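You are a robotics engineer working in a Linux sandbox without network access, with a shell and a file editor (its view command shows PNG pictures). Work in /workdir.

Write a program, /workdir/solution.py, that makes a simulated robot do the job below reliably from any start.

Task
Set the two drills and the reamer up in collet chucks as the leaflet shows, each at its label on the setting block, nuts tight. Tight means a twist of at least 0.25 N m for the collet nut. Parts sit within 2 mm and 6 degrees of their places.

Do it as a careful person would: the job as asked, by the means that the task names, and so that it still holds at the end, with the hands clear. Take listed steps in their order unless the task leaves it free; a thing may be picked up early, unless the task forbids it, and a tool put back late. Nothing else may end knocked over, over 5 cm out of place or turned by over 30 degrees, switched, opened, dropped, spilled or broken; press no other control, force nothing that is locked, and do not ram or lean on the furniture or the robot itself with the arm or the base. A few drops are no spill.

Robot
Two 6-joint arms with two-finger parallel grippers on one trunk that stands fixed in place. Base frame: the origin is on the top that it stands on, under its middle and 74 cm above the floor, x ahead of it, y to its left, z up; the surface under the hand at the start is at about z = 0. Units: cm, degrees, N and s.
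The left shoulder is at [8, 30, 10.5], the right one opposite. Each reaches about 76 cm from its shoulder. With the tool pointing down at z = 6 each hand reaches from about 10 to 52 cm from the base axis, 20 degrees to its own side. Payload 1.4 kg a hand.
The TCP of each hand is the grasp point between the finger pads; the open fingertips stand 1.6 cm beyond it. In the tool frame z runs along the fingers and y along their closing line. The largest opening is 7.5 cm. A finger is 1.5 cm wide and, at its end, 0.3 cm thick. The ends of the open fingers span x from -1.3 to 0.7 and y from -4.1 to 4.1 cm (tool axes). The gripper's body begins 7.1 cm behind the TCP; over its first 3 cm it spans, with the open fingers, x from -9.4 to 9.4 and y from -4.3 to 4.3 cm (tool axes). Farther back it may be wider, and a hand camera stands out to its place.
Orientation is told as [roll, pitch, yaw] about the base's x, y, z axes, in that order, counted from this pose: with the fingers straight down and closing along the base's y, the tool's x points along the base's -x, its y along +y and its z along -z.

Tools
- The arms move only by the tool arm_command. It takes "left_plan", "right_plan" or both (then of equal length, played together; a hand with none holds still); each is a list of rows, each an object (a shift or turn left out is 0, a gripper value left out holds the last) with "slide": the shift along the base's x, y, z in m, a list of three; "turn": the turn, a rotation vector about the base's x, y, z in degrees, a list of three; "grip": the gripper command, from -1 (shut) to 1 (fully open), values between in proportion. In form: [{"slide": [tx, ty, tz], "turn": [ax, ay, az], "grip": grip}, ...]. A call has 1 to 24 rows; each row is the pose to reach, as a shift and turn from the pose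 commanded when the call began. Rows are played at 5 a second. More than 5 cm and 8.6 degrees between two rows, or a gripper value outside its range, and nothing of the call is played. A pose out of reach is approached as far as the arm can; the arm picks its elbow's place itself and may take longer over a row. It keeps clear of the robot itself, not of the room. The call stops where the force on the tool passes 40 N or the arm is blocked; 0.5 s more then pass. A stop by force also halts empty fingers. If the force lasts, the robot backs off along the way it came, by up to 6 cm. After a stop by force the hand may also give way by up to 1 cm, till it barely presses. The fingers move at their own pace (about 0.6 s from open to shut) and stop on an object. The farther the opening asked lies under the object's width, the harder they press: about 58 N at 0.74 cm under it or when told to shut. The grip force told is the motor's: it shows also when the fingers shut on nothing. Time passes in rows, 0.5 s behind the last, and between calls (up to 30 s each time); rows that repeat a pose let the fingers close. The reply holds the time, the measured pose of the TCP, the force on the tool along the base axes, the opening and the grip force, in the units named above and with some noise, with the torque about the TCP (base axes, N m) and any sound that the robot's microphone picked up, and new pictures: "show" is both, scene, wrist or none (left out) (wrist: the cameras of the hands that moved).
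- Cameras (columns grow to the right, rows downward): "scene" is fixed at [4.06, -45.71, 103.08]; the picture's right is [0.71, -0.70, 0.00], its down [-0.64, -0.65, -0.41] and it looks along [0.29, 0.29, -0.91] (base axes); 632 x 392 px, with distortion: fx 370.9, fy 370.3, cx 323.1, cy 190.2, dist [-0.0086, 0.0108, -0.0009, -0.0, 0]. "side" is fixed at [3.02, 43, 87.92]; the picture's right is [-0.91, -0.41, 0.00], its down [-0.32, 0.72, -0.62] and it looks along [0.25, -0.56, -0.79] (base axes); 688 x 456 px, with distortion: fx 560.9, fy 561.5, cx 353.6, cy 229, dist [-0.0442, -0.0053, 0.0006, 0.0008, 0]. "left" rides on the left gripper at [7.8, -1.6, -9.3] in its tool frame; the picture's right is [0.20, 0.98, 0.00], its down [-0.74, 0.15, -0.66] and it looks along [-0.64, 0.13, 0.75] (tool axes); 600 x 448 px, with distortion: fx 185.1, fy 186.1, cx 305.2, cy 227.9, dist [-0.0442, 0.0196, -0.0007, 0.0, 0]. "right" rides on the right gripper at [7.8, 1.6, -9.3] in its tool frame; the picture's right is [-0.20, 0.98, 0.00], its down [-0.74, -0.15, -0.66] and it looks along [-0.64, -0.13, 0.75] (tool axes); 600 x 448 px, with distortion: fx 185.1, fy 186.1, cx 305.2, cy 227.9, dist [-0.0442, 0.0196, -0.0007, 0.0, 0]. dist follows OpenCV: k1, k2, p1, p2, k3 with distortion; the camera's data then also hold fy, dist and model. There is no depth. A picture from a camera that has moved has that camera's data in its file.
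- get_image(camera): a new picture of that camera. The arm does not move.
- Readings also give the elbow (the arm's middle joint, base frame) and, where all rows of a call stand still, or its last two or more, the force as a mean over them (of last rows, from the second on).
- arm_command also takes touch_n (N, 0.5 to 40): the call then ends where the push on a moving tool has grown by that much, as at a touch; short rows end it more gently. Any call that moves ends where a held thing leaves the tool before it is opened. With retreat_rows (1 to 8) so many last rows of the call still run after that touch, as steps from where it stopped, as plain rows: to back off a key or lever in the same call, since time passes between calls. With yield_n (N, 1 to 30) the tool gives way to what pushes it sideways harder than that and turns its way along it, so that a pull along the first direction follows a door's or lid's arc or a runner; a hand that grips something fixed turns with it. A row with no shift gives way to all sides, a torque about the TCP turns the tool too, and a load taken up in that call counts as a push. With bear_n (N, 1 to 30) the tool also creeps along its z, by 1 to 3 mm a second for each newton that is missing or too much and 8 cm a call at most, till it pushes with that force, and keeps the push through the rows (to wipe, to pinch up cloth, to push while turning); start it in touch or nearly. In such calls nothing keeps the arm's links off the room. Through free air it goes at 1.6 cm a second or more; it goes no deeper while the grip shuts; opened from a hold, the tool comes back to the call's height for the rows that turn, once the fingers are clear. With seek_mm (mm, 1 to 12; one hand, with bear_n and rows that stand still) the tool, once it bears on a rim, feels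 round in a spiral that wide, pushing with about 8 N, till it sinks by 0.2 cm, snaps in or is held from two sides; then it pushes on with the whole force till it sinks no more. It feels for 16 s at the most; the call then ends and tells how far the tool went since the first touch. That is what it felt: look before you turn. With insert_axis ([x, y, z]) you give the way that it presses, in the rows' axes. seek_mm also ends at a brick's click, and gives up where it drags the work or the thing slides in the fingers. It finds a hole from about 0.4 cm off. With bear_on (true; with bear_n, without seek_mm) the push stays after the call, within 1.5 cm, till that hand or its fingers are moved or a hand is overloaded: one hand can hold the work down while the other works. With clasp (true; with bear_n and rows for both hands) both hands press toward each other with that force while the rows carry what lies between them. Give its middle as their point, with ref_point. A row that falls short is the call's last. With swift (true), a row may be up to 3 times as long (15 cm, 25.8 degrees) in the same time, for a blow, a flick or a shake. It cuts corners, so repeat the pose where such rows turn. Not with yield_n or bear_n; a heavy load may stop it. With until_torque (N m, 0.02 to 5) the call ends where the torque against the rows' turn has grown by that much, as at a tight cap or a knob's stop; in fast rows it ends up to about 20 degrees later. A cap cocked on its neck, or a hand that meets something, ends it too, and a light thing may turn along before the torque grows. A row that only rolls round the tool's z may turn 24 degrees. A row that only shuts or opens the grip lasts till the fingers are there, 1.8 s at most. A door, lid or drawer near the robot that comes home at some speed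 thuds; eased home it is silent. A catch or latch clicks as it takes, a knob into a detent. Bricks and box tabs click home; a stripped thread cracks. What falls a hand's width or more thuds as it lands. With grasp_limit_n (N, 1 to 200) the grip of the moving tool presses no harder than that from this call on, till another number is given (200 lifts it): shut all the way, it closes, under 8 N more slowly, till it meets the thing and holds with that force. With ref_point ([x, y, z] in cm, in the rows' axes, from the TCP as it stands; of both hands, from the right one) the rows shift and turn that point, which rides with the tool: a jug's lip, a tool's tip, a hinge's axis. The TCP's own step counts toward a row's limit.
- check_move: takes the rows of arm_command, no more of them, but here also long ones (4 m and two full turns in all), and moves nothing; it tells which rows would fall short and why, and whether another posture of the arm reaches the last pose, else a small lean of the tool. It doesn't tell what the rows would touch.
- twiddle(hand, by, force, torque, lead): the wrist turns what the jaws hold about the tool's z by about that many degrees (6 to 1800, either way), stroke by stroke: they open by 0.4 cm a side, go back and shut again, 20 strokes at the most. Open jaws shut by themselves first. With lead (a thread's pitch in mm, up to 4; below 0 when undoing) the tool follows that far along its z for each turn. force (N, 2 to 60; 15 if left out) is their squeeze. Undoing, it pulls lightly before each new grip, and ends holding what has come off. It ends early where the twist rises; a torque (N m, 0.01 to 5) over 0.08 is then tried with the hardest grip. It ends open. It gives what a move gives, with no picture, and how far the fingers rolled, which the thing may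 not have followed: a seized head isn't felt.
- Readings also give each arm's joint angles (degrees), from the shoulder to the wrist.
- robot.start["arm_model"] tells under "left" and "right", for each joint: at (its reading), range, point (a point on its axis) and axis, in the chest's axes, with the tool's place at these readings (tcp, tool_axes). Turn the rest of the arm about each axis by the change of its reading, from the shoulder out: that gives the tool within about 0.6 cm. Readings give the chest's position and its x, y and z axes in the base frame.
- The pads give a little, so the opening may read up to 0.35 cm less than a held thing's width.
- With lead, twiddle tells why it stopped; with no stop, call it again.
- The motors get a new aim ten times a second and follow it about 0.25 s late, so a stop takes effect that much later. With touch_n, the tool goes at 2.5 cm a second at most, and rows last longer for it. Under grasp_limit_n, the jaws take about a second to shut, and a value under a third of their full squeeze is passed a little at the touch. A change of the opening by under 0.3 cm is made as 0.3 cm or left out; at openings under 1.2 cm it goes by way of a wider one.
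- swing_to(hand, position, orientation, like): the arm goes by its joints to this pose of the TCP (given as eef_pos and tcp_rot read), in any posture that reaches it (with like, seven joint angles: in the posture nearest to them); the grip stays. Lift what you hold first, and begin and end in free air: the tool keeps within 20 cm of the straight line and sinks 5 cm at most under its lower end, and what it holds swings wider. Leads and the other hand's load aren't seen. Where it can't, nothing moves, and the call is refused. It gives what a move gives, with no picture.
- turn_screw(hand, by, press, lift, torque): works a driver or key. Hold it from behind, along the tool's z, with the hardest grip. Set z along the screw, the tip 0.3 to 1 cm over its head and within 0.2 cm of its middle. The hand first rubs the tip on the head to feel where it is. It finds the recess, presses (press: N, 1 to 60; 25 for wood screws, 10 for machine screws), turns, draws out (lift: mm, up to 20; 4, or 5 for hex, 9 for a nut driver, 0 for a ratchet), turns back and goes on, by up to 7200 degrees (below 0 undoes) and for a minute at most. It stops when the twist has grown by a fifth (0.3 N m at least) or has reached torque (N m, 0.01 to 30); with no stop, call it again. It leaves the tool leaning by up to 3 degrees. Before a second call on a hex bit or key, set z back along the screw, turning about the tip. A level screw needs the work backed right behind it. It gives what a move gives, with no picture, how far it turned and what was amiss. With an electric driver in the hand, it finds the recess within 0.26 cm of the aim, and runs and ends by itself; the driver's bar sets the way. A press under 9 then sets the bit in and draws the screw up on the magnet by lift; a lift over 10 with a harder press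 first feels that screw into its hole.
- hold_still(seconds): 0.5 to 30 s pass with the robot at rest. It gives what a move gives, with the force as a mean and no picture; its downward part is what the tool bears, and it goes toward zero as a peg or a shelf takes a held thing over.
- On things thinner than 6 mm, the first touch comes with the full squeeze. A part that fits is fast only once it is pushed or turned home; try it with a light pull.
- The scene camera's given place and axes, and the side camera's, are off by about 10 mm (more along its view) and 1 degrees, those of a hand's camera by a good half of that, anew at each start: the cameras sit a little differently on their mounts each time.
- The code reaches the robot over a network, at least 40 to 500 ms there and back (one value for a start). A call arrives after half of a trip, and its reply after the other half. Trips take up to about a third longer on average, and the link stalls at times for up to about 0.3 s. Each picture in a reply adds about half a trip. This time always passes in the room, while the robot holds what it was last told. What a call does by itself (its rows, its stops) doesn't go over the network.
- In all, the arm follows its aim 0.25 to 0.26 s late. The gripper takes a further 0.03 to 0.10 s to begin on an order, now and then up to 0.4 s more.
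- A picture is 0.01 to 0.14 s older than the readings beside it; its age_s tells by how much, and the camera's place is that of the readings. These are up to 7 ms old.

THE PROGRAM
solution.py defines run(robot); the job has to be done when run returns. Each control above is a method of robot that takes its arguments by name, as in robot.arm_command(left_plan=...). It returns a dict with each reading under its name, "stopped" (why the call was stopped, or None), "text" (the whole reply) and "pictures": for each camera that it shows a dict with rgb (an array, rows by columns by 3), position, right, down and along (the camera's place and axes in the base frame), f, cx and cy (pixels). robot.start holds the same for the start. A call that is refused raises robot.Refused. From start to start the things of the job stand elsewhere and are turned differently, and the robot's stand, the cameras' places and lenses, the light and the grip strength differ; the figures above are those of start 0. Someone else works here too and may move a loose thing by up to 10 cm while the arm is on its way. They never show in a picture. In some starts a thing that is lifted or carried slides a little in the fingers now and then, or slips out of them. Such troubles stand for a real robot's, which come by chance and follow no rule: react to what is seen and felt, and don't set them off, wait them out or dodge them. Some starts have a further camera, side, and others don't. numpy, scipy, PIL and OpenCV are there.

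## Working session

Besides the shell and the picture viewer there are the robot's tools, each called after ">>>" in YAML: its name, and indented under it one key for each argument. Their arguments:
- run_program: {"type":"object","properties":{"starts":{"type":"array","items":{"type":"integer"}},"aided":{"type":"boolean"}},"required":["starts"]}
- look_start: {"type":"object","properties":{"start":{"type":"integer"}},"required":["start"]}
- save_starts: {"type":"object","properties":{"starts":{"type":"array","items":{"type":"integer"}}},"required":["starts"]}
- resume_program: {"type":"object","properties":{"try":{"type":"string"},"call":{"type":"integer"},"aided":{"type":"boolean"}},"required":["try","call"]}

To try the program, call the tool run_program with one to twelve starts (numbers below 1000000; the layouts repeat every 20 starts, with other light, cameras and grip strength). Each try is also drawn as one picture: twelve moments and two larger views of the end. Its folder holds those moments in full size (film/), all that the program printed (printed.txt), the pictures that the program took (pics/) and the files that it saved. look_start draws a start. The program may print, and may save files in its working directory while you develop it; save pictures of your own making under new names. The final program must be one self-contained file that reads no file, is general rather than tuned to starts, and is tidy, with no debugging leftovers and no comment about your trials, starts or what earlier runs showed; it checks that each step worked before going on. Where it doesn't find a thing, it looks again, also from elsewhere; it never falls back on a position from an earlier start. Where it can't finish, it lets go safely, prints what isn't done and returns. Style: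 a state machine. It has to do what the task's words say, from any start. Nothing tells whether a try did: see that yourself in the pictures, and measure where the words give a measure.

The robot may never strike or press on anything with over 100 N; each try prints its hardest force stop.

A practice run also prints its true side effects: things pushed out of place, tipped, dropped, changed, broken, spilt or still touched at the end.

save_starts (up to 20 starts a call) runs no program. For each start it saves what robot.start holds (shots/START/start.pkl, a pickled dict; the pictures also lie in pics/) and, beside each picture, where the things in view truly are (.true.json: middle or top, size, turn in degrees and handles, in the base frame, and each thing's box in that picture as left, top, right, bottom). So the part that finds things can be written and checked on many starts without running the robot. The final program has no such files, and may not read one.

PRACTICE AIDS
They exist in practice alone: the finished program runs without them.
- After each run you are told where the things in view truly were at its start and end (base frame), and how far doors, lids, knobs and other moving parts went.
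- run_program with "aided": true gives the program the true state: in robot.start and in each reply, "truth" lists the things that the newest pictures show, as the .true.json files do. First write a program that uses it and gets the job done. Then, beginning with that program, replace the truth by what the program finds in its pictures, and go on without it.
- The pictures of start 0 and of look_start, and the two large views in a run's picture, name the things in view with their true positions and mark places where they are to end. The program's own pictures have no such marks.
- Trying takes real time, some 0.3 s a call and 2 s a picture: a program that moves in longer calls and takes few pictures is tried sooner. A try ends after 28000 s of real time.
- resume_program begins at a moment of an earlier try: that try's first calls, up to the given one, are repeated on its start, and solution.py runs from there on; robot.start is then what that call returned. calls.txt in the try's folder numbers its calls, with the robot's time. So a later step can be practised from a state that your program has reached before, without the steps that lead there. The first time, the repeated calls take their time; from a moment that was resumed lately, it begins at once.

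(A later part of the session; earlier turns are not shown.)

View /workdir/runs/017_start2/film.png

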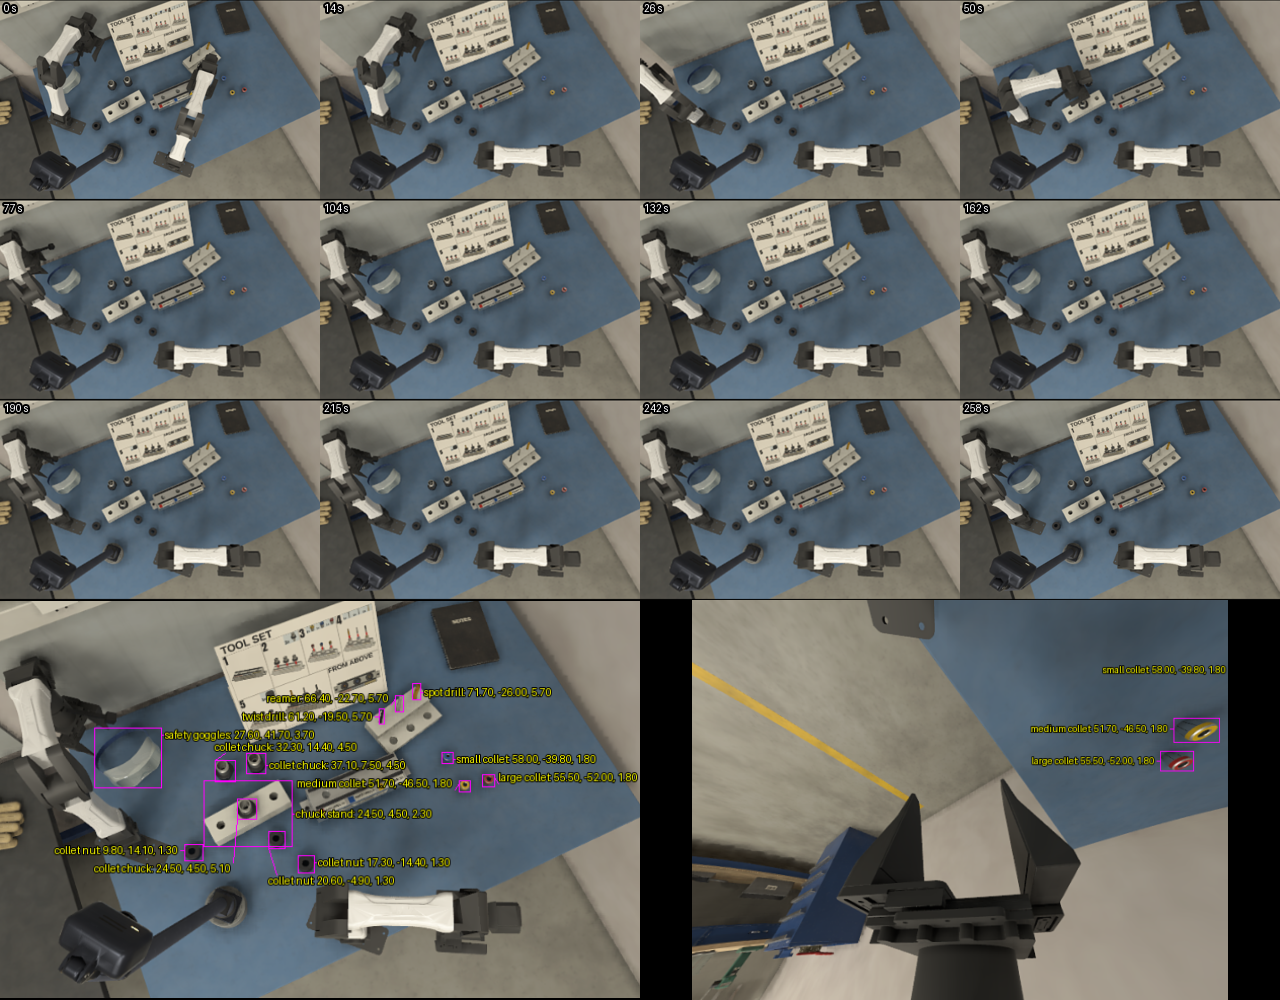

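```bash
cd /workdir && cat > dev/brief.sh <<'E'
#!/bin/bash
# brief.sh RUN [from to] : compact notes
awk -v a=${2:-0} -v b=${3:-99999} '{n=substr($1,2,length($1)-2)+0} n>=a&&n<=b' /workdir/runs/$1/notes.txt | grep -v '^\[[0-9]*\]     [a-z]' | sed -e 's/  */ /g' -e 's/true-est/T/' -e 's/\[ /[/g' -e 's/ \]/]/g' -e 's/stopped in row/row/' -e 's/ cpu=[0-9]*$//' | cut -c1-${W:-150}
E
chmod +x dev/brief.sh; dev/brief.sh 017_start13 0 200 | grep -v resembl | cut -c1-140
```

```text
[0] == SURVEY t=0
[9] == SEARCH t=25
[9] == INSPECT t=25
[10] peer [53.75 10.72 2.3] from [37.18 15.19 17.67]
[13] peer [53.75 10.72 2.3] from [32.19 -5.78 16.54]
[13] examine chuck [53.75 10.72 2.3] True chuck [53.92 10.95 2.11] yaw 88.6 tilt 90.3 T [-0.12 0.25 -0.01] yaw 90.0 tilt 90
[13] == SEARCH t=59
[13] forget small collet
[13] == CHOOSE t=59
[13] plan right chuck [39.42 -4. 5.1] yaw 0.0 tilt 0.0 T [0.08 0.3 -0.] yaw -96.0 tilt 0 -> 2 pitch 15 tilt 15
[13] == APPROACH t=59
[14] track chuck [39.23 -4. 5.1] yaw 3.0 tilt 0.2 T [0.27 0.3 0.] yaw -96.0 tilt 0 sup 0.63 len 284 off 0.5
[14] == GRASP t=72
[15] track chuck [39.08 -3.87 5.03] yaw 82.7 tilt 1.1 T [0.42 0.17 0.07] yaw -96.0 tilt 0 sup 0.67 len 358 off 1.4
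[15] !! grasp: the right arm cannot reach along its way
[15] == RECOVER t=74
[16] grip p [39.2 -4.79 10.8] w 6.76 F [-0.55 -0.58 -0.11] T [0.03 0. 0.03]
[17] == CHOOSE t=77
[17] plan right chuck [39.08 -3.87 5.03] yaw 82.7 tilt 1.1 T [0.42 0.17 0.07] yaw -96.0 tilt 0 -> 2 pitch 15 tilt 15
[17] == APPROACH t=77
[18] track chuck [39.42 -4.07 5.] yaw 83.9 tilt 0.4 T [0.08 0.37 0.1] yaw -96.0 tilt 0 sup 0.76 len 308 off 0.8
[18] == GRASP t=81
[19] track chuck [39.41 -4.15 5.02] yaw 84.0 tilt 0.3 T [0.09 0.45 0.08] yaw -96.0 tilt 0 sup 0.64 len 313 off 1.1
[20] play p [39.18 -4.35 8.39] w 5.24 F [-0.03 0.15 0.78] T [-0.05 -0.01 -0.02]
[21] grip p [39.21 -4.23 8.31] w 3.18 F [-0.18 0.51 0.05] T [-0.11 -0.04 0.03]
[22] track chuck [39.36 -4.48 9.95] yaw 82.9 tilt 0.6 T [0.04 0.38 0.05] yaw -96.0 tilt 1 sup 0.67 len 308 off 1.3
[22] load [23.98 4.64 0.61] F [-2.19 -1.65 -5.44] w 3.18
[22] == CARRY t=89
[23] track chuck [30.28 -26.88 10.83] yaw 89.4 tilt 1.0 T [0.22 0.28 0.07] yaw -90.0 tilt 1 sup 0.61 len 314 off 0.7
[23] load [0.33 5.51 0.94] F [0.3 0.6 -4.3] w 3.18
[23] == INSERT t=92
[24] track chuck [30.49 -26.83 10.07] yaw 89.4 tilt 0.3 T [0.21 0.33 0.03] yaw -90.0 tilt 0 sup 0.62 len 310 off 0.3
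[24] load [0.07 4.75 0.32] F [1.29 0. -3.72] w 3.18
[25] track chuck [30.48 -26.76 9.67] yaw 89.3 tilt 0.1 T [0.22 0.26 0.13] yaw -90.0 tilt 1 sup 0.64 len 309 off 0.4
[25] load [0.03 4.34 0.1] F [0.79 -0.13 -3.81] w 3.18
[26] stopped: row 5 (right hand): the force on the tool changed by as much as was asked; the 
[26] play p [30.1 -26.69 12.49] w 3.18 F [-0.3 0. -0.8] T [-0.01 0.04 -0.03]
[26] load [0.06 3.89 0.15] F [-0.3 0. -0.8] w 3.18
[27] stopped: row 3 (right hand): the force on the tool changed by as much as was asked; the 
[27] play p [30.1 -26.7 12.5] w 3.18 F [-0.1 -0.2 -0.5] T [0. 0.04 0.]
[27] load [0.06 3.88 0.14] F [-0.1 -0.2 -0.5] w 3.18
[28] track chuck [30.33 -26.8 9.79] yaw 89.6 tilt 0.8 T [0.17 0.3 0.11] yaw -89.0 tilt 0 sup 0.63 len 308 off 0.4
[28] load [0.24 4.47 0.75] F [-0.86 -0.34 -4.75] w 3.18
[29] track chuck [30.51 -26.76 9.8] yaw 89.6 tilt 0.5 T [0.19 0.26 0.1] yaw -89.0 tilt 0 sup 0.63 len 308 off 0.3
[29] load [0.05 4.48 0.52] F [0.47 0.38 -4.18] w 3.18
[30] stopped: row 5 (right hand): the force on the tool changed by as much as was asked; the 
[30] play p [30.09 -26.64 12.48] w 3.18 F [-1.1 0.2 -1.1] T [-0.02 0. -0.03]
[30] load [0.05 3.87 0.33] F [-1.1 0.2 -1.1] w 3.18
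[31] stopped: row 2 (right hand): the force on the tool changed by as much as was asked; the 
[31] play p [30.07 -26.74 12.51] w 3.18 F [0. 0.9 1.7] T [-0.01 0.04 0.02]
[31] load [0.05 3.86 0.25] F [0. 0.9 1.7] w 3.18
[32] track chuck [30.33 -26.83 9.9] yaw 87.8 tilt 1.1 T [0.17 0.33 0.1] yaw -91.0 tilt 1 sup 0.63 len 307 off 0.5
[32] load [0.27 4.58 1.09] F [-1.24 0.05 -5.45] w 3.18
[33] track chuck [30.45 -26.81 9.7] yaw 87.3 tilt 0.4 T [0.15 0.31 0.1] yaw -92.0 tilt 0 sup 0.64 len 307 off 0.4
[33] load [0.1 4.38 0.37] F [1.29 -0.09 -3.66] w 3.18
[34] stopped: row 5 (right hand): the force on the tool changed by as much as was asked; the 
[34] play p [30.02 -26.75 12.49] w 3.18 F [0.8 -0.7 2.] T [0.01 0.12 0.02]
[34] load [0.16 3.86 0.29] F [0.8 -0.7 2.] w 3.18
[35] stopped: row 3 (right hand): the force on the tool changed by as much as was asked; the 
[35] play p [30.11 -26.82 12.48] w 3.18 F [-0.9 0.5 0.] T [0. 0.06 -0.02]
[35] load [0.16 3.85 0.48] F [-0.9 0.5 0.] w 3.18
[36] track chuck [30.24 -26.78 9.81] yaw 91.5 tilt 2.2 T [0.16 0.28 0.19] yaw -88.0 tilt 1 sup 0.69 len 296 off 0.3
[36] load [0.45 4.49 2.23] F [-0.11 0.19 -4.84] w 3.18
[37] track chuck [30.45 -26.63 9.81] yaw 91.6 tilt 0.8 T [0.15 0.33 0.19] yaw -88.0 tilt 0 sup 0.65 len 301 off 0.4
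[37] load [0.2 4.49 0.78] F [1.09 0.18 -3.83] w 3.18
[38] play p [30.43 -26.65 8.53] w 3.18 F [1.4 -0.2 -3.3] T [-0.02 0. 0.01]
[38] load [0.5 -0.11 0.82] F [1.4 -0.2 -3.3] w 3.18
[38] == RELEASE t=118
[39] grip p [30.48 -26.65 8.51] w 5.28 F [-0.34 -0.45 -1.12] T [0.02 -0.02 0.]
[40] track chuck [30.66 -26.74 5.32] yaw 91.4 tilt 0.4 T [0.34 0.24 -0.02] yaw -88.0 tilt 0 sup 0.66 len 317 off 2.1
[40] == CHOOSE t=121
[40] plan right chuck [35.45 5.35 4.5] yaw 0.0 tilt 0.0 T [-8.15 1.15 -2.4] yaw -96.0 tilt 90 -> 1 pitch 15 tilt 15
[40] == APPROACH t=121
[41] track chuck [35.45 5.35 4.5] yaw 0.0 tilt 0.0 T [-8.15 1.15 -2.4] yaw -96.0 tilt 90 NOFIT
[41] forget chuck
[41] !! approach: the chuck is not where it was
[41] == RECOVER t=126
[43] == SEARCH t=129
[43] == INSPECT t=129
[46] peer [27.63 6.67 2.39] from [17.25 13.7 21.55]
[49] peer [27.63 6.67 2.39] from [19.34 -5.43 22.59]
[49] examine chuck [27.63 6.67 2.39] True chuck [27.4 6.16 1.79] yaw 83.4 tilt 91.1 T [-0.1 0.34 0.31] yaw -96.0 tilt 90
[49] == SEARCH t=154
[49] forget small collet
[49] == INSPECT t=154
[50] peer [25.1 -58.25 1.75] from [18.71 -45.03 21.81]
[51] peer [25.1 -58.25 1.75] from [34.18 -56.39 25.01]
[51] forget small collet
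[51] examine small collet [25.1 -58.25 1.75] False small collet [27.5 -59.85 2.06] yaw 59.7 tilt 142.4 T [-2.9 9.45 -0.26] yaw 42.0 tilt 0
[51] == SEARCH t=172
[51] == INSPECT t=172
[52] peer [24.2 -50.6 1.85] from [16.18 -46.24 24.85]
[53] peer [24.2 -50.6 1.85] from [32.78 -38.44 21.75]
[53] examine small collet [24.2 -50.6 1.85] True small collet [24.19 -50.75 1.76] yaw 0.0 tilt 0.0 T [0.41 0.35 0.04] yaw 42.0 tilt 0
[53] == SEARCH t=189
[53] == CHOOSE t=189
[53] plan left chuck [27.42 6.11 1.79] yaw 83.4 tilt 91.1 T [-0.12 0.39 0.31] yaw -96.0 tilt 90 -> 1 pitch 75 tilt 34
[53] == APPROACH t=189
[56] track chuck [27.33 6.1 2.12] yaw 83.1 tilt 89.8 T [-0.03 0.4 -0.02] yaw -96.0 tilt 90 sup 0.60 len 264 off 4.7
[56] == GRASP t=207
[57] track chuck [27.31 6.1 2.14] yaw 83.0 tilt 89.8 T [-0.01 0.4 -0.04] yaw -96.0 tilt 90 sup 0.59 len 239 off 1.6
[58] play p [23.82 5.82 3.41] w 5.3 F [-0.49 -0.33 0.38] T [0.02 -0.01 0.01]
[59] grip p [23.85 5.87 3.42] w 3.16 F [-0.66 0.69 0.03] T [0.01 0.01 0.]
[60] track chuck [26.77 5.81 3.72] yaw 82.8 tilt 86.8 T [0.13 0.39 -0.02] yaw -95.0 tilt 86 sup 0.59 len 177 off 2.4
[60] load [23.75 2.64 86.76] F [0.18 -0.05 -5.31] w 3.16
[60] == CARRY t=214
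[62] REFUSED row 1 steps farther than a row can; nothing moved
[62] !! carry: row 1 steps farther than a row can; nothing moved
[62] == RECOVER t=221
[62] == CARRY t=221
[63] track chuck [30.91 -17.56 10.5] yaw -68.2 tilt 3.0 T [-0.01 0.46 -0.1] yaw 103.0 tilt 3 sup 0.90 len 198 off 2.0
[63] load [1.12 5.18 2.97] F [0.1 0.5 -3.5] w 3.16
[63] == INSERT t=224
[64] track chuck [30.58 -18.11 9.4] yaw -91.1 tilt 1.5 T [-0.08 0.61 -0.1] yaw 82.0 tilt 1 sup 0.81 len 218 off 1.4
[64] load [0.49 4.08 1.55] F [0.14 -2.52 -4.25] w 3.16
[65] track chuck [30.86 -18.31 9.72] yaw -92.7 tilt 0.1 T [-0.06 0.61 -0.12] yaw 82.0 tilt 0 sup 0.85 len 192 off 0.6
[65] load [0.18 4.39 0.08] F [-0.22 0.81 -3.9] w 3.16
[66] track chuck [30.76 -18.64 9.69] yaw -91.5 tilt 0.4 T [-0.06 0.64 -0.09] yaw 84.0 tilt 1 sup 0.80 len 211 off 1.2
[66] load [0.17 4.37 0.42] F [-0.24 2.62 -4.65] w 3.16
[67] track chuck [30.8 -18.45 9.5] yaw -91.5 tilt 0.1 T [-0.1 0.65 -0.1] yaw 85.0 tilt 1 sup 0.77 len 199 off 0.7
[67] load [0.06 4.17 0.11] F [0.14 0.94 -4.49] w 3.16
[68] play p [29.64 -17.65 9.39] w 3.16 F [0.9 -1. -2.] T [0.07 -0.02 -0.01]
[68] load [0.53 0.73 1.6] F [0.9 -1. -2.] w 3.16
[69] play p [29.47 -17.8 9.11] w 3.16 F [1.7 0.7 0.1] T [0.1 0.08 0.01]
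[69] load [0.47 0.45 1.58] F [1.7 0.7 0.1] w 3.16
[70] stopped: row 3 (left hand): the force on the tool changed by as much as was asked; the c
[70] play p [29.43 -17.87 9.15] w 3.16 F [-0.5 -0.1 -0.4] T [-0.01 0. 0.05]
[70] load [0.47 0.41 1.34] F [-0.5 -0.1 -0.4] w 3.16
[71] track chuck [30.49 -18.66 7.11] yaw -89.4 tilt 2.0 T [0.41 0.76 -0.51] yaw 90.0 tilt 3 sup 0.79 len 211 off 1.7
[71] load [0.35 1.79 1.97] F [15.86 -16.2 -20.2] w 3.12
[72] track chuck [31.48 -18.24 10.17] yaw -87.8 tilt 1.3 T [-0.08 0.54 -0.07] yaw 98.0 tilt 3 sup 0.69 len 292 off 3.6
[72] load [0.86 4.84 1.31] F [-0.12 0.34 -5.03] w 2.9
[73] track chuck [30.84 -18.19 9.57] yaw -89.4 tilt 1.1 T [-0.04 0.59 -0.07] yaw 96.0 tilt 1 sup 0.69 len 294 off 0.9
[73] load [0.35 4.25 1.06] F [0.35 -1.67 -4.56] w 2.9
[74] track chuck [30.66 -18.37 9.57] yaw -89.1 tilt 0.1 T [-0.06 0.57 -0.07] yaw 95.0 tilt 0 sup 0.70 len 294 off 1.1
[74] load [0.12 4.24 0.12] F [0.35 -1.66 -4.79] w 2.9
[75] stopped: row 6 (left hand): the held thing left the tool; the commanded pose is now the 
[75] !! insert: the chuck has slipped out of the fingers
[75] == RECOVER t=248
[75] forget chuck
[77] == SEARCH t=251
[77] == INSPECT t=251
[80] peer [46.76 -12.33 2.39] from [32.34 -16.07 22.34]
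[83] peer [46.76 -12.33 2.39] from [36.99 1.56 17.85]
[83] forget chuck
[83] examine chuck [46.76 -12.33 2.39] False chuck [50.33 -9.65 4.5] yaw 5.9 tilt 0.5 T [-10.93 -1.35 -2.1] yaw 43.0 tilt 90
[83] == SEARCH t=280
[83] == INSPECT t=280
[86] peer [40.13 -11.99 2.3] from [25.34 -10.59 22.31]
[87] peer [40.13 -11.99 2.3] from [36.59 -26.32 22.4]
[87] forget chuck
[87] examine chuck [40.13 -11.99 2.3] False chuck [39.03 -11.67 1.78] yaw 44.5 tilt 93.6 T [0.37 0.67 0.62] yaw 43.0 tilt 90
[87] == SEARCH t=304
[87] == INSPECT t=304
[89] peer [48.65 36.85 4.8] from [37.17 35.72 20.23]
[90] peer [48.65 36.85 4.8] from [42.2 23.09 16.77]
[90] forget chuck
[90] examine chuck [48.65 36.85 4.8] False chuck [51.85 35.25 4.5] yaw 82.0 tilt 0.0 T [1.95 -24.05 -2.4] yaw 90.0 tilt 90
[90] == SEARCH t=326
[90] == INSPECT t=326
[92] peer [34.52 -9.08 2.3] from [31.07 -0.95 25.7]
[94] peer [34.52 -9.08 2.3] from [35.87 -23.74 22.16]
[94] forget chuck
[94] examine chuck [34.52 -9.08 2.3] False chuck [34.27 -9.94 7.43] yaw 90.3 tilt 107.0 T [5.13 -1.06 -5.03] yaw 43.0 tilt 90
[94] == SEARCH t=349
[94] forget twist drill
[94] == INSPECT t=349
[95] peer [50.68 -55.38 0.4] from [36.69 -41.9 15.85]
[96] peer [50.68 -55.38 0.4] from [31.84 -60.81 16.1]
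[96] examine twist drill [50.68 -55.38 0.4] True twist drill [49.41 -60.02 2.86] yaw -174.3 tilt 128.1 T [-5.81 18.52 2.84] yaw -112.0 tilt 
[96] == SEARCH t=371
[96] == INSPECT t=371
[97] peer [47.6 -62.45 4.8] from [35.19 -50.25 16.73]
[98] peer [47.6 -62.45 4.8] from [46.07 -45.17 16.93]
[98] forget chuck
[98] examine chuck [47.6 -62.45 4.8] False chuck [50.54 -59.39 5.21] yaw -175.1 tilt 136.0 T [-19.54 32.89 0.09] yaw -88.0 tilt 0
[98] == SEARCH t=387
[98] == INSPECT t=387
[99] peer [66.95 -52.25 4.8] from [45.93 -43.27 14.75]
[100] peer [66.95 -52.25 4.8] from [38.74 -61.21 11.56]
[100] forget chuck
[100] examine chuck [66.95 -52.25 4.8] False chuck [69.75 -53.45 4.5] yaw 90.0 tilt 0.0 T [-38.75 26.95 0.8] yaw -88.0 tilt 0
[100] == SEARCH t=404
[100] == INSPECT t=404
[101] peer [37.69 -12.41 2.3] from [25.77 -20.9 22.44]
[104] peer [37.69 -12.41 2.3] from [33.59 4.17 17.81]
[104] examine chuck [37.69 -12.41 2.3] True chuck [39.59 -11.77 2.09] yaw 52.0 tilt 88.4 T [-0.19 0.77 0.31] yaw 43.0 tilt 90
[104] == SEARCH t=429
[104] == CHOOSE t=429
[104] plan right chuck [39.59 -11.77 2.09] yaw 52.0 tilt 88.4 T [-0.19 0.77 0.31] yaw 43.0 tilt 90 -> 1 pitch 53 tilt 45
[104] == APPROACH t=429
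[107] track chuck [39.43 -11.79 2.19] yaw 55.0 tilt 88.0 T [-0.03 0.79 0.21] yaw 43.0 tilt 90 sup 0.50 len 282 off 2.2
[107] == GRASP t=448
[108] track chuck [39.52 -11.75 2.19] yaw 46.6 tilt 88.8 T [-0.12 0.75 0.21] yaw 43.0 tilt 90 sup 0.58 len 264 off 0.8
[109] play p [41.67 -14.57 3.25] w 5.28 F [-1.18 -1.51 3.23] T [-0.35 -0.18 -0.02]
[110] play p [41.67 -14.59 3.2] w 5.26 F [-0.18 -0.58 6.36] T [-0.65 -0.25 0.02]
[111] play p [41.73 -14.63 3.23] w 5.24 F [-1.83 0.54 7.11] T [-0.76 -0.28 -0.08]
[112] grip p [41.68 -14.68 3.08] w 3.16 F [0.6 -0.72 3.5] T [-0.03 0.04 0.01]
[113] track chuck [40. -12.43 2.55] yaw 62.7 tilt 84.2 T [-0.2 0.73 0.45] yaw 55.0 tilt 87 sup 0.55 len 229 off 3.3
[113] load [11.36 1.27 84.21] F [0.39 -0.15 -5.23] w 3.16
[113] == CARRY t=458
[113] !! carry: the chuck cannot be set down as it is held
[113] == RECOVER t=458
Traceback (most recent call last):
 File "solution.py", line 2272, in run
 try: main(r)
 ~~~~^^^
 File "solution.py", line 2303, in main
 job.step()
 ~~~~~~~~^^
 File "solution.py", line 1879, in step
 self.state = getattr(self, self.state.name.lower())()
 ~~~~~~~~~~~~~~~~~~~~~~~~~~~~~~~~~~~~~~^^
 File "solution.py", line 2162, in recover
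 return self.recover_in_hand()
 ~~~~~~~~~~~~~~~~~~~~^^
 File "solution.py", line 2191, in recover_in_hand
 move.arm.glide(move.arm.pose.shifted(Z * np.clip(move.seat.entry + 1 - move.misfit()[1], 1, 9)), 1.0)
 ~~~~~~~~~~~^^
 File "solution.py", line 1686, in misfit
 seat, pose = self.seat.pose(self.spin), self.part.pose
 ~~~~~~~~~~~~~~^^^^^^^^^^^
 File "solution.py", line 1382, in pose
 return Pose(pose.p + Z * lift, pose.R @ about(Z, spin))
 ~~~~~^^^^^^^^^
 File "solution.py", line 51, in about
 return rotation(axis * degrees * DEG)
 ~~~~~^~~~~~~~~
TypeError: unsupported operand type(s) for *: 'float' and 'NoneType'
```

```bash
cd /workdir && dev/brief.sh 017_start17 | grep -n "plan\|!!\|forget\|examine\|resembl\|TIGHT" | cut -c1-150 | sed -n 1,200p | cut -d: -f2- | awk 'NR<8 || /reamer|drill|!!|collet/' | head -80
```

```text
[13] examine nut [9.8 -6.8 1.18] True nut [9.78 -6.43 1.17] yaw -0.0 tilt 0.0 T [-0.28 -0.07 0.13] yaw -79.0 tilt 0
[13] forget small collet
[17] examine large collet [25.42 -48.07 1.13] True large collet [25.5 -47.92 1.14] yaw -106.7 tilt 80.9 T [-0.1 -0.08 -0.04] yaw -138.0 tilt 81
[17] plan right chuck [41.45 -4.7 4.5] yaw 33.0 tilt 0.0 T [-0.35 -0.2 0.] yaw 176.0 tilt 0 -> 2 pitch 15 tilt 15
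[19] resemblance chuck 0.6
[19] plan right chuck [41.45 -4.94 4.47] yaw 174.7 tilt 0.2 T [-0.35 0.04 0.03] yaw 176.0 tilt 0 -> 2 pitch 15 tilt 15
[20] resemblance chuck 0.58
[57] plan right medium collet [22.25 -37.85 1.75] yaw 0.0 tilt 0.0 T [-0.25 0.15 0.05] yaw 63.0 tilt 0 -> 2 pitch 15 tilt 15
[60] resemblance medium collet 0.79
[61] resemblance medium collet 0.78
[70] plan right small collet [16.25 -62. 1.75] yaw 0.0 tilt 0.0 T [-0.25 0. 0.05] yaw -72.0 tilt 0 -> 1 pitch 15 tilt 15
[71] resemblance small collet 0.76
[72] resemblance small collet 0.77
[81] plan right large collet [25.72 -47.82 1.12] yaw -106.8 tilt 80.9 T [-0.32 -0.18 -0.02] yaw -138.0 tilt 81 -> 0 pitch -50 tilt 31
[82] resemblance large collet 0.74
[83] resemblance large collet 0.69
[93] plan right reamer [36.42 -50.58 5.54] yaw 0.0 tilt 0.0 T [-0.22 -0.12 0.16] yaw -101.0 tilt 0 -> 2 pitch 25 tilt 25
[95] resemblance reamer 0.12
[96] resemblance reamer 0.04
[96] forget reamer
[96] !! grasp: the reamer is not where it was
[99] plan right reamer [36.57 -50.61 5.54] yaw 0.0 tilt 0.0 T [-0.37 -0.09 0.16] yaw -101.0 tilt 0 -> 2 pitch 15 tilt 15
[100] resemblance reamer 0.2
[101] resemblance reamer 0.12
[101] forget reamer
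[101] !! grasp: the reamer is not where it was
[104] plan right reamer [36.58 -50.61 5.55] yaw 0.0 tilt 0.0 T [-0.38 -0.09 0.15] yaw -101.0 tilt 0 -> 2 pitch 25 tilt 25
[105] resemblance reamer 0.13
[106] resemblance reamer 0.03
[106] forget reamer
[106] !! grasp: the reamer is not where it was
[109] plan right reamer [36.54 -50.6 5.55] yaw 0.0 tilt 0.0 T [-0.34 -0.1 0.15] yaw -101.0 tilt 0 -> 2 pitch 25 tilt 25
[110] resemblance reamer 0.12
[111] resemblance reamer 0.04
[111] forget reamer
[111] !! grasp: the reamer is not where it was
[116] forget reamer
[116] examine reamer [41.71 -54.3 0.5] False reamer [38.15 -51.6 4.05] yaw 168.1 tilt 91.1 T [-1.95 0.9 1.65] yaw -101.0 tilt 0
[116] plan right reamer [36.61 -50.58 5.55] yaw 0.0 tilt 0.0 T [-0.41 -0.12 0.15] yaw -101.0 tilt 0 -> 2 pitch 15 tilt 15
[117] resemblance reamer 0.19
[118] resemblance reamer 0.13
[118] forget reamer
[118] !! grasp: the reamer is not where it was
[120] plan right reamer [36.59 -50.57 5.55] yaw 0.0 tilt 0.0 T [-0.39 -0.13 0.15] yaw -101.0 tilt 0 -> 2 pitch 25 tilt 25
[120] !! approach: no free way for the right arm
[122] plan right reamer [36.59 -50.57 5.55] yaw 0.0 tilt 0.0 T [-0.39 -0.13 0.15] yaw -101.0 tilt 0 -> 2 pitch 15 tilt 15
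[123] resemblance reamer 0.0
[123] forget reamer
[123] !! approach: the reamer is not where it was
[128] forget reamer
[128] examine reamer [51.64 -41.05 0.5] False reamer [53.17 -40. 0.61] yaw 90.2 tilt 87.8 T [-16.97 -10.7 5.09] yaw -101.0 tilt 0
[140] forget reamer
[140] examine reamer [47.65 6.54 0.5] False reamer [49.7 3.54 0.63] yaw 125.9 tilt 93.0 T [-13.5 -54.24 5.07] yaw -101.0 tilt 0
[145] examine reamer [46.4 -3.8 0.5] True reamer [46.76 -3.62 0.51] yaw 2.2 tilt 89.9 T [-10.56 -47.08 5.19] yaw -101.0 tilt 0
[145] plan right twist drill [37.63 -44.5 5.54] yaw 0.0 tilt 0.0 T [-0.13 -0.1 0.16] yaw -101.0 tilt 0 -> 1 pitch 15 tilt 15
[148] resemblance twist drill 0.3
[149] resemblance twist drill 0.31
[159] plan right spot drill [35.2 -56.66 5.54] yaw 0.0 tilt 0.0 T [-0.2 -0.14 0.16] yaw -101.0 tilt 0 -> 0 pitch 15 tilt 15
[160] resemblance spot drill 0.33
[161] resemblance spot drill 0.33
[194] !! insert: the spot drill does not go in
[213] !! choose: no reamer is within reach
[215] !! choose: no reamer is within reach
[215] !! choose: no reamer is within reach
[215] !! Not done at the red label: no nut is set in
[215] !! Not done at the blue label: no nut is set in
[215] !! Not done at the yellow label: no reamer is set in, no nut is set in
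```

```bash
cd /workdir && dev/brief.sh 017_start5 | grep "plan\|!!\|forget\|examine\|TIGHT" | cut -c1-165 | head -70;  echo; dev/brief.sh 017_start1 | grep "plan\|!!\|forget\|examine\|TIGHT" | cut -c1-150 | head -40
```

```text
[12] examine nut [15.65 -1.25 1.18] True nut [15.71 -0.95 1.17] yaw -0.0 tilt 0.1 T [-0.51 0.35 0.13] yaw 55.0 tilt 0
[16] examine chuck [22.7 4.27 2.3] True chuck [22.29 4.42 2.02] yaw -94.9 tilt 90.3 T [-0.69 0.48 0.08] yaw 85.0 tilt 90
[16] forget small collet
[20] examine nut [17.75 20.05 1.18] True nut [17.72 20.15 1.18] yaw 0.0 tilt 0.1 T [-0.72 0.25 0.12] yaw 30.0 tilt 0
[20] forget small collet
[22] examine reamer [51.05 -10.98 0.5] True reamer [52.47 -10.6 0.58] yaw 101.3 tilt 84.8 T [-16.77 -37.7 5.12] yaw -108.0 tilt 0
[32] forget small collet
[32] examine small collet [68. 28. 1.75] False small collet [68.8 31.2 1.75] yaw 0.0 tilt 180.0 T [-55.8 -87.6 0.05] yaw 90.0 tilt 0
[35] forget small collet
[35] examine small collet [9.05 -71. 1.75] False small collet [5.85 -74.2 1.75] yaw 0.0 tilt 180.0 T [7.15 17.8 0.05] yaw 90.0 tilt 0
[38] forget small collet
[38] examine small collet [67.7 28.86 1.13] False small collet [65.7 30.86 1.12] yaw 110.0 tilt 81.5 T [-52.7 -87.26 0.68] yaw 90.0 tilt 0
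[40] forget small collet
[40] examine small collet [48.05 45.55 1.75] False small collet [48.85 48.75 1.12] yaw 60.0 tilt 81.5 T [-35.85 -105.15 0.68] yaw 90.0 tilt 0
[42] forget small collet
[42] examine small collet [64.4 32.5 1.85] False small collet [67.6 33.3 1.75] yaw 0.0 tilt 180.0 T [-54.6 -89.7 0.05] yaw 90.0 tilt 0
[44] forget small collet
[44] examine small collet [68. 33.4 1.75] False small collet [66. 35.4 1.12] yaw 0.0 tilt 81.5 T [-53. -91.8 0.68] yaw 90.0 tilt 0
[44] plan right chuck [41.45 -17.3 4.5] yaw 0.0 tilt 0.0 T [-0.35 0.6 0.] yaw 34.0 tilt 0 -> 2 pitch 15 tilt 15
[46] plan right chuck [41.69 -17.11 4.48] yaw 36.4 tilt 0.6 T [-0.59 0.41 0.02] yaw 34.0 tilt 0 -> 2 pitch 15 tilt 15
[52] !! carry: the chuck has slipped out of the fingers
[52] forget chuck
[56] examine chuck [34.97 -23.78 2.3] True chuck [34.58 -24.24 2.26] yaw 152.7 tilt 91.1 T [-0.68 0.34 0.14] yaw 151.0 tilt 90
[56] plan right chuck [51.65 10.75 4.5] yaw 33.0 tilt 0.0 T [-0.45 0.55 0.] yaw 167.0 tilt 0 -> 2 pitch 45 tilt 45
[58] plan right chuck [52.18 11.15 4.5] yaw 167.8 tilt 1.0 T [-0.98 0.15 0.] yaw 167.0 tilt 0 -> 2 pitch 45 tilt 44
[71] plan right chuck [34.51 -24.25 2.25] yaw 152.7 tilt 91.1 T [-0.61 0.35 0.15] yaw 151.0 tilt 90 -> None pitch -90 tilt 1
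[80] plan right chuck [37.88 -9.93 2.11] yaw -179.9 tilt 90.3 T [-0.68 0.33 0.29] yaw -180.0 tilt 90 -> 1 pitch 53 tilt 37
[94] plan right chuck [22.34 4.44 2.01] yaw -94.6 tilt 90.3 T [-0.74 0.46 0.09] yaw 85.0 tilt 90 -> None pitch -90 tilt 0
[103] plan right chuck [38.02 -9.78 1.8] yaw -0.1 tilt 91.0 T [-0.62 0.28 0.3] yaw 180.0 tilt 90 -> 0 pitch 53 tilt 38
[109] !! grasp: the hand does not get to the chuck
[111] plan right chuck [38.14 -9.9 2.02] yaw -0.1 tilt 90.4 T [-0.74 0.4 0.08] yaw 180.0 tilt 90 -> 0 pitch -50 tilt 40
[117] !! grasp: the hand does not get to the chuck
[119] plan right chuck [38.15 -9.55 2.09] yaw -0.3 tilt 90.7 T [-0.75 0.05 0.01] yaw 180.0 tilt 90 -> 0 pitch -50 tilt 41
[125] !! insert: the right arm cannot reach along its way
[125] !! carry: the chuck cannot be set down as it is held
[129] plan right chuck [38.23 -18.05 2.06] yaw 180.0 tilt 90.6 T [-0.83 -0.15 0.04] yaw 180.0 tilt 90 -> 0 pitch 53 tilt 38
[137] !! carry: row 1 steps farther than a row can; nothing moved
[143] plan right medium collet [16.85 -33.5 1.75] yaw 0.0 tilt 0.0 T [-0.45 0.5 0.05] yaw -31.0 tilt 0 -> 2 pitch 8 tilt 8
[154] plan right small collet [13.25 -56.6 1.75] yaw 0.0 tilt 0.0 T [-0.25 0.2 0.05] yaw 90.0 tilt 0 -> 1 pitch 15 tilt 15
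[160] !! carry: the small collet has slipped out of the fingers
[160] forget small collet
[168] forget small collet
[168] examine small collet [66.18 26.63 1.13] False small collet [68.58 27.43 1.12] yaw -20.0 tilt 81.5 T [-48.78 -80.73 -0.02] yaw 114.0 tilt 81
[170] forget small collet
[170] examine small collet [68.15 32.65 1.75] False small collet [68.15 34.25 1.75] yaw 0.0 tilt 180.0 T [-48.35 -87.55 -0.65] yaw 114.0 tilt 81
[172] forget small collet
[172] examine small collet [68. 35.2 1.75] False small collet [67.6 32.8 1.12] yaw -10.0 tilt 81.5 T [-47.8 -86.1 -0.02] yaw 114.0 tilt 81
[174] forget small collet
[174] examine small collet [64.7 31.15 1.85] False small collet [64.3 33.15 1.75] yaw 0.0 tilt 0.0 T [-44.5 -86.45 -0.65] yaw 114.0 tilt 81
[176] forget small collet
[176] examine small collet [63.8 33.55 1.85] False small collet [67. 31.15 1.12] yaw 10.0 tilt 81.5 T [-47.2 -84.45 -0.02] yaw 114.0 tilt 81
[179] forget small collet
[179] examine small collet [21.2 -53.6 1.75] False small collet [20.07 -53.45 1.46] yaw -91.1 tilt 93.3 T [-0.27 0.15 -0.36] yaw 114.0 tilt 81
[184] forget small collet
[184] examine small collet [67.97 28.49 1.13] False small collet [68.77 29.29 1.12] yaw -130.0 tilt 81.5 T [-48.97 -82.59 -0.02] yaw 114.0 tilt 81
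[190] forget small collet
[190] examine small collet [63.48 36.34 1.13] False small collet [66.28 37.94 1.75] yaw 0.0 tilt 180.0 T [-46.48 -91.24 -0.65] yaw 114.0 tilt 81
[194] forget small collet
[194] examine small collet [66.78 25.06 1.13] False small collet [65.58 26.66 1.12] yaw 20.0 tilt 81.5 T [-45.78 -79.96 -0.02] yaw 114.0 tilt 81
[203] forget small collet
[203] examine small collet [65.45 24.25 1.85] False small collet [67.45 27.45 1.12] yaw 20.0 tilt 81.5 T [-47.65 -80.75 -0.02] yaw 114.0 tilt 81
[212] forget small collet
[212] examine small collet [28.12 -38.66 1.13] False small collet [27.4 -37.41 6.06] yaw -177.3 tilt 76.2 T [-7.6 -15.89 -4.96] yaw 114.0 tilt 81
[217] forget spot drill
[223] forget small collet
[223] examine small collet [60.5 37.3 1.85] False small collet [63.7 36.1 1.12] yaw 130.0 tilt 81.5 T [-43.9 -89.4 -0.02] yaw 114.0 tilt 81
[233] forget small collet
[233] examine small collet [4.57 -2.24 1.13] False small collet [6.57 0.16 11.53] yaw 67.9 tilt 113.5 T [13.23 -53.46 -10.43] yaw 114.0 tilt 81
[243] plan right large collet [30.28 -46.93 2.2] yaw 0.0 tilt 0.0 T [-0.28 0.53 -0.] yaw -108.0 tilt 0 -> 0 pitch 15 tilt 15
[248] !! grasp: the hand does not get to the large collet

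[11] forget small collet
[15] forget small collet
[19] examine small collet [18.8 -56.6 1.85] True small collet [18.73 -56.57 1.75] yaw 0.0 tilt 0.0 T [-0.23 0.17 0.05] yaw -85.0 tilt 0
[24] forget reamer
[24] examine reamer [66.5 -37.85 0.5] False reamer [63.3 -34.65 0.5] yaw 75.0 tilt 90.0 T [-18.8 -8.15 5.2] yaw -71.0 tilt 0
[27] forget small collet
[31] examine small collet [18.8 -56.6 1.85] True small collet [18.78 -56.58 1.75] yaw 0.0 tilt 0.0 T [-0.28 0.18 0.05] yaw -85.0 tilt 0
[38] forget reamer
[38] examine reamer [60.14 38.77 0.5] False reamer [58.37 34.42 0.51] yaw 25.8 tilt 89.8 T [-13.87 -77.22 5.19] yaw -71.0 tilt 0
[45] forget reamer
[45] examine reamer [44.6 23.35 0.5] False reamer [42.82 26.18 12.19] yaw -78.3 tilt 128.6 T [1.68 -68.98 -6.49] yaw -71.0 tilt 0
[45] forget small collet
[49] forget reamer
[49] examine reamer [36.2 6.7 0.5] False reamer [34.1 7.33 9.39] yaw 153.9 tilt 137.6 T [10.4 -50.13 -3.69] yaw -71.0 tilt 0
[49] forget small collet
[49] forget twist drill
[51] forget reamer
[51] examine reamer [59.44 -39.26 0.5] False reamer [60.89 -38.05 0.66] yaw 90.0 tilt 90.3 T [-16.39 -4.75 5.04] yaw -71.0 tilt 0
[53] examine reamer [55.42 -30.2 0.5] True reamer [55.75 -33.56 0.53] yaw 4.3 tilt 90.3 T [-11.25 -9.24 5.17] yaw -71.0 tilt 0
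[53] plan right chuck [39.71 3.99 5.11] yaw 27.0 tilt 0.0 T [-0.71 0.21 -0.01] yaw -90.0 tilt 0 -> 2 pitch 25 tilt 25
[54] plan right chuck [39.41 4.25 5.1] yaw 89.2 tilt 0.3 T [-0.41 -0.05 -0.] yaw -90.0 tilt 0 -> 2 pitch 25 tilt 25
[65] plan left chuck [50.45 13.75 4.5] yaw 18.0 tilt 0.0 T [-0.55 0.35 0.] yaw -115.0 tilt 0 -> 1 pitch 35 tilt 35
[68] plan left chuck [50.15 14.04 4.48] yaw 65.2 tilt 0.2 T [-0.25 0.06 0.02] yaw -115.0 tilt 0 -> 1 pitch 35 tilt 35
[81] plan left chuck [45.35 30.55 4.5] yaw 51.0 tilt 0.0 T [-0.55 0.25 0.] yaw 89.0 tilt 0 -> 0 pitch 25 tilt 25
[82] plan left chuck [45.13 30.53 4.49] yaw 90.1 tilt 0.6 T [-0.33 0.27 0.01] yaw 89.0 tilt 0 -> 0 pitch 25 tilt 25
[94] plan right medium collet [24.95 -36.2 1.75] yaw 0.0 tilt 0.0 T [-0.45 0.3 0.05] yaw -168.0 tilt 0 -> 2 pitch 15 tilt 15
[107] plan right small collet [18.8 -56.45 1.75] yaw 0.0 tilt 0.0 T [-0.3 0.05 0.05] yaw -85.0 tilt 0 -> 1 pitch 15 tilt 15
[118] plan right large collet [26.9 -45.05 1.75] yaw 0.0 tilt 0.0 T [-0.3 0.35 0.05] yaw 48.0 tilt 0 -> 0 pitch 15 tilt 15
[131] plan right twist drill [42.84 -37.15 5.49] yaw 0.0 tilt 0.0 T [-0.34 0.15 0.21] yaw -71.0 tilt 0 -> 1 pitch 15 tilt 15
[142] plan right spot drill [46.74 -49.11 5.52] yaw 0.0 tilt 0.0 T [-0.24 0.41 0.18] yaw -71.0 tilt 0 -> 0 pitch 25 tilt 25
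[142] !! approach: no free way for the right arm
[144] plan right spot drill [46.74 -49.11 5.52] yaw 0.0 tilt 0.0 T [-0.24 0.41 0.18] yaw -71.0 tilt 0 -> 0 pitch 25 tilt 25
[157] !! choose: no reamer is within reach
[159] !! choose: no reamer is within reach
[159] !! choose: no reamer is within reach
[159] !! Not done at the red label: no nut is set in
[159] !! Not done at the blue label: no nut is set in
[159] !! Not done at the yellow label: no reamer is set in, no nut is set in
```

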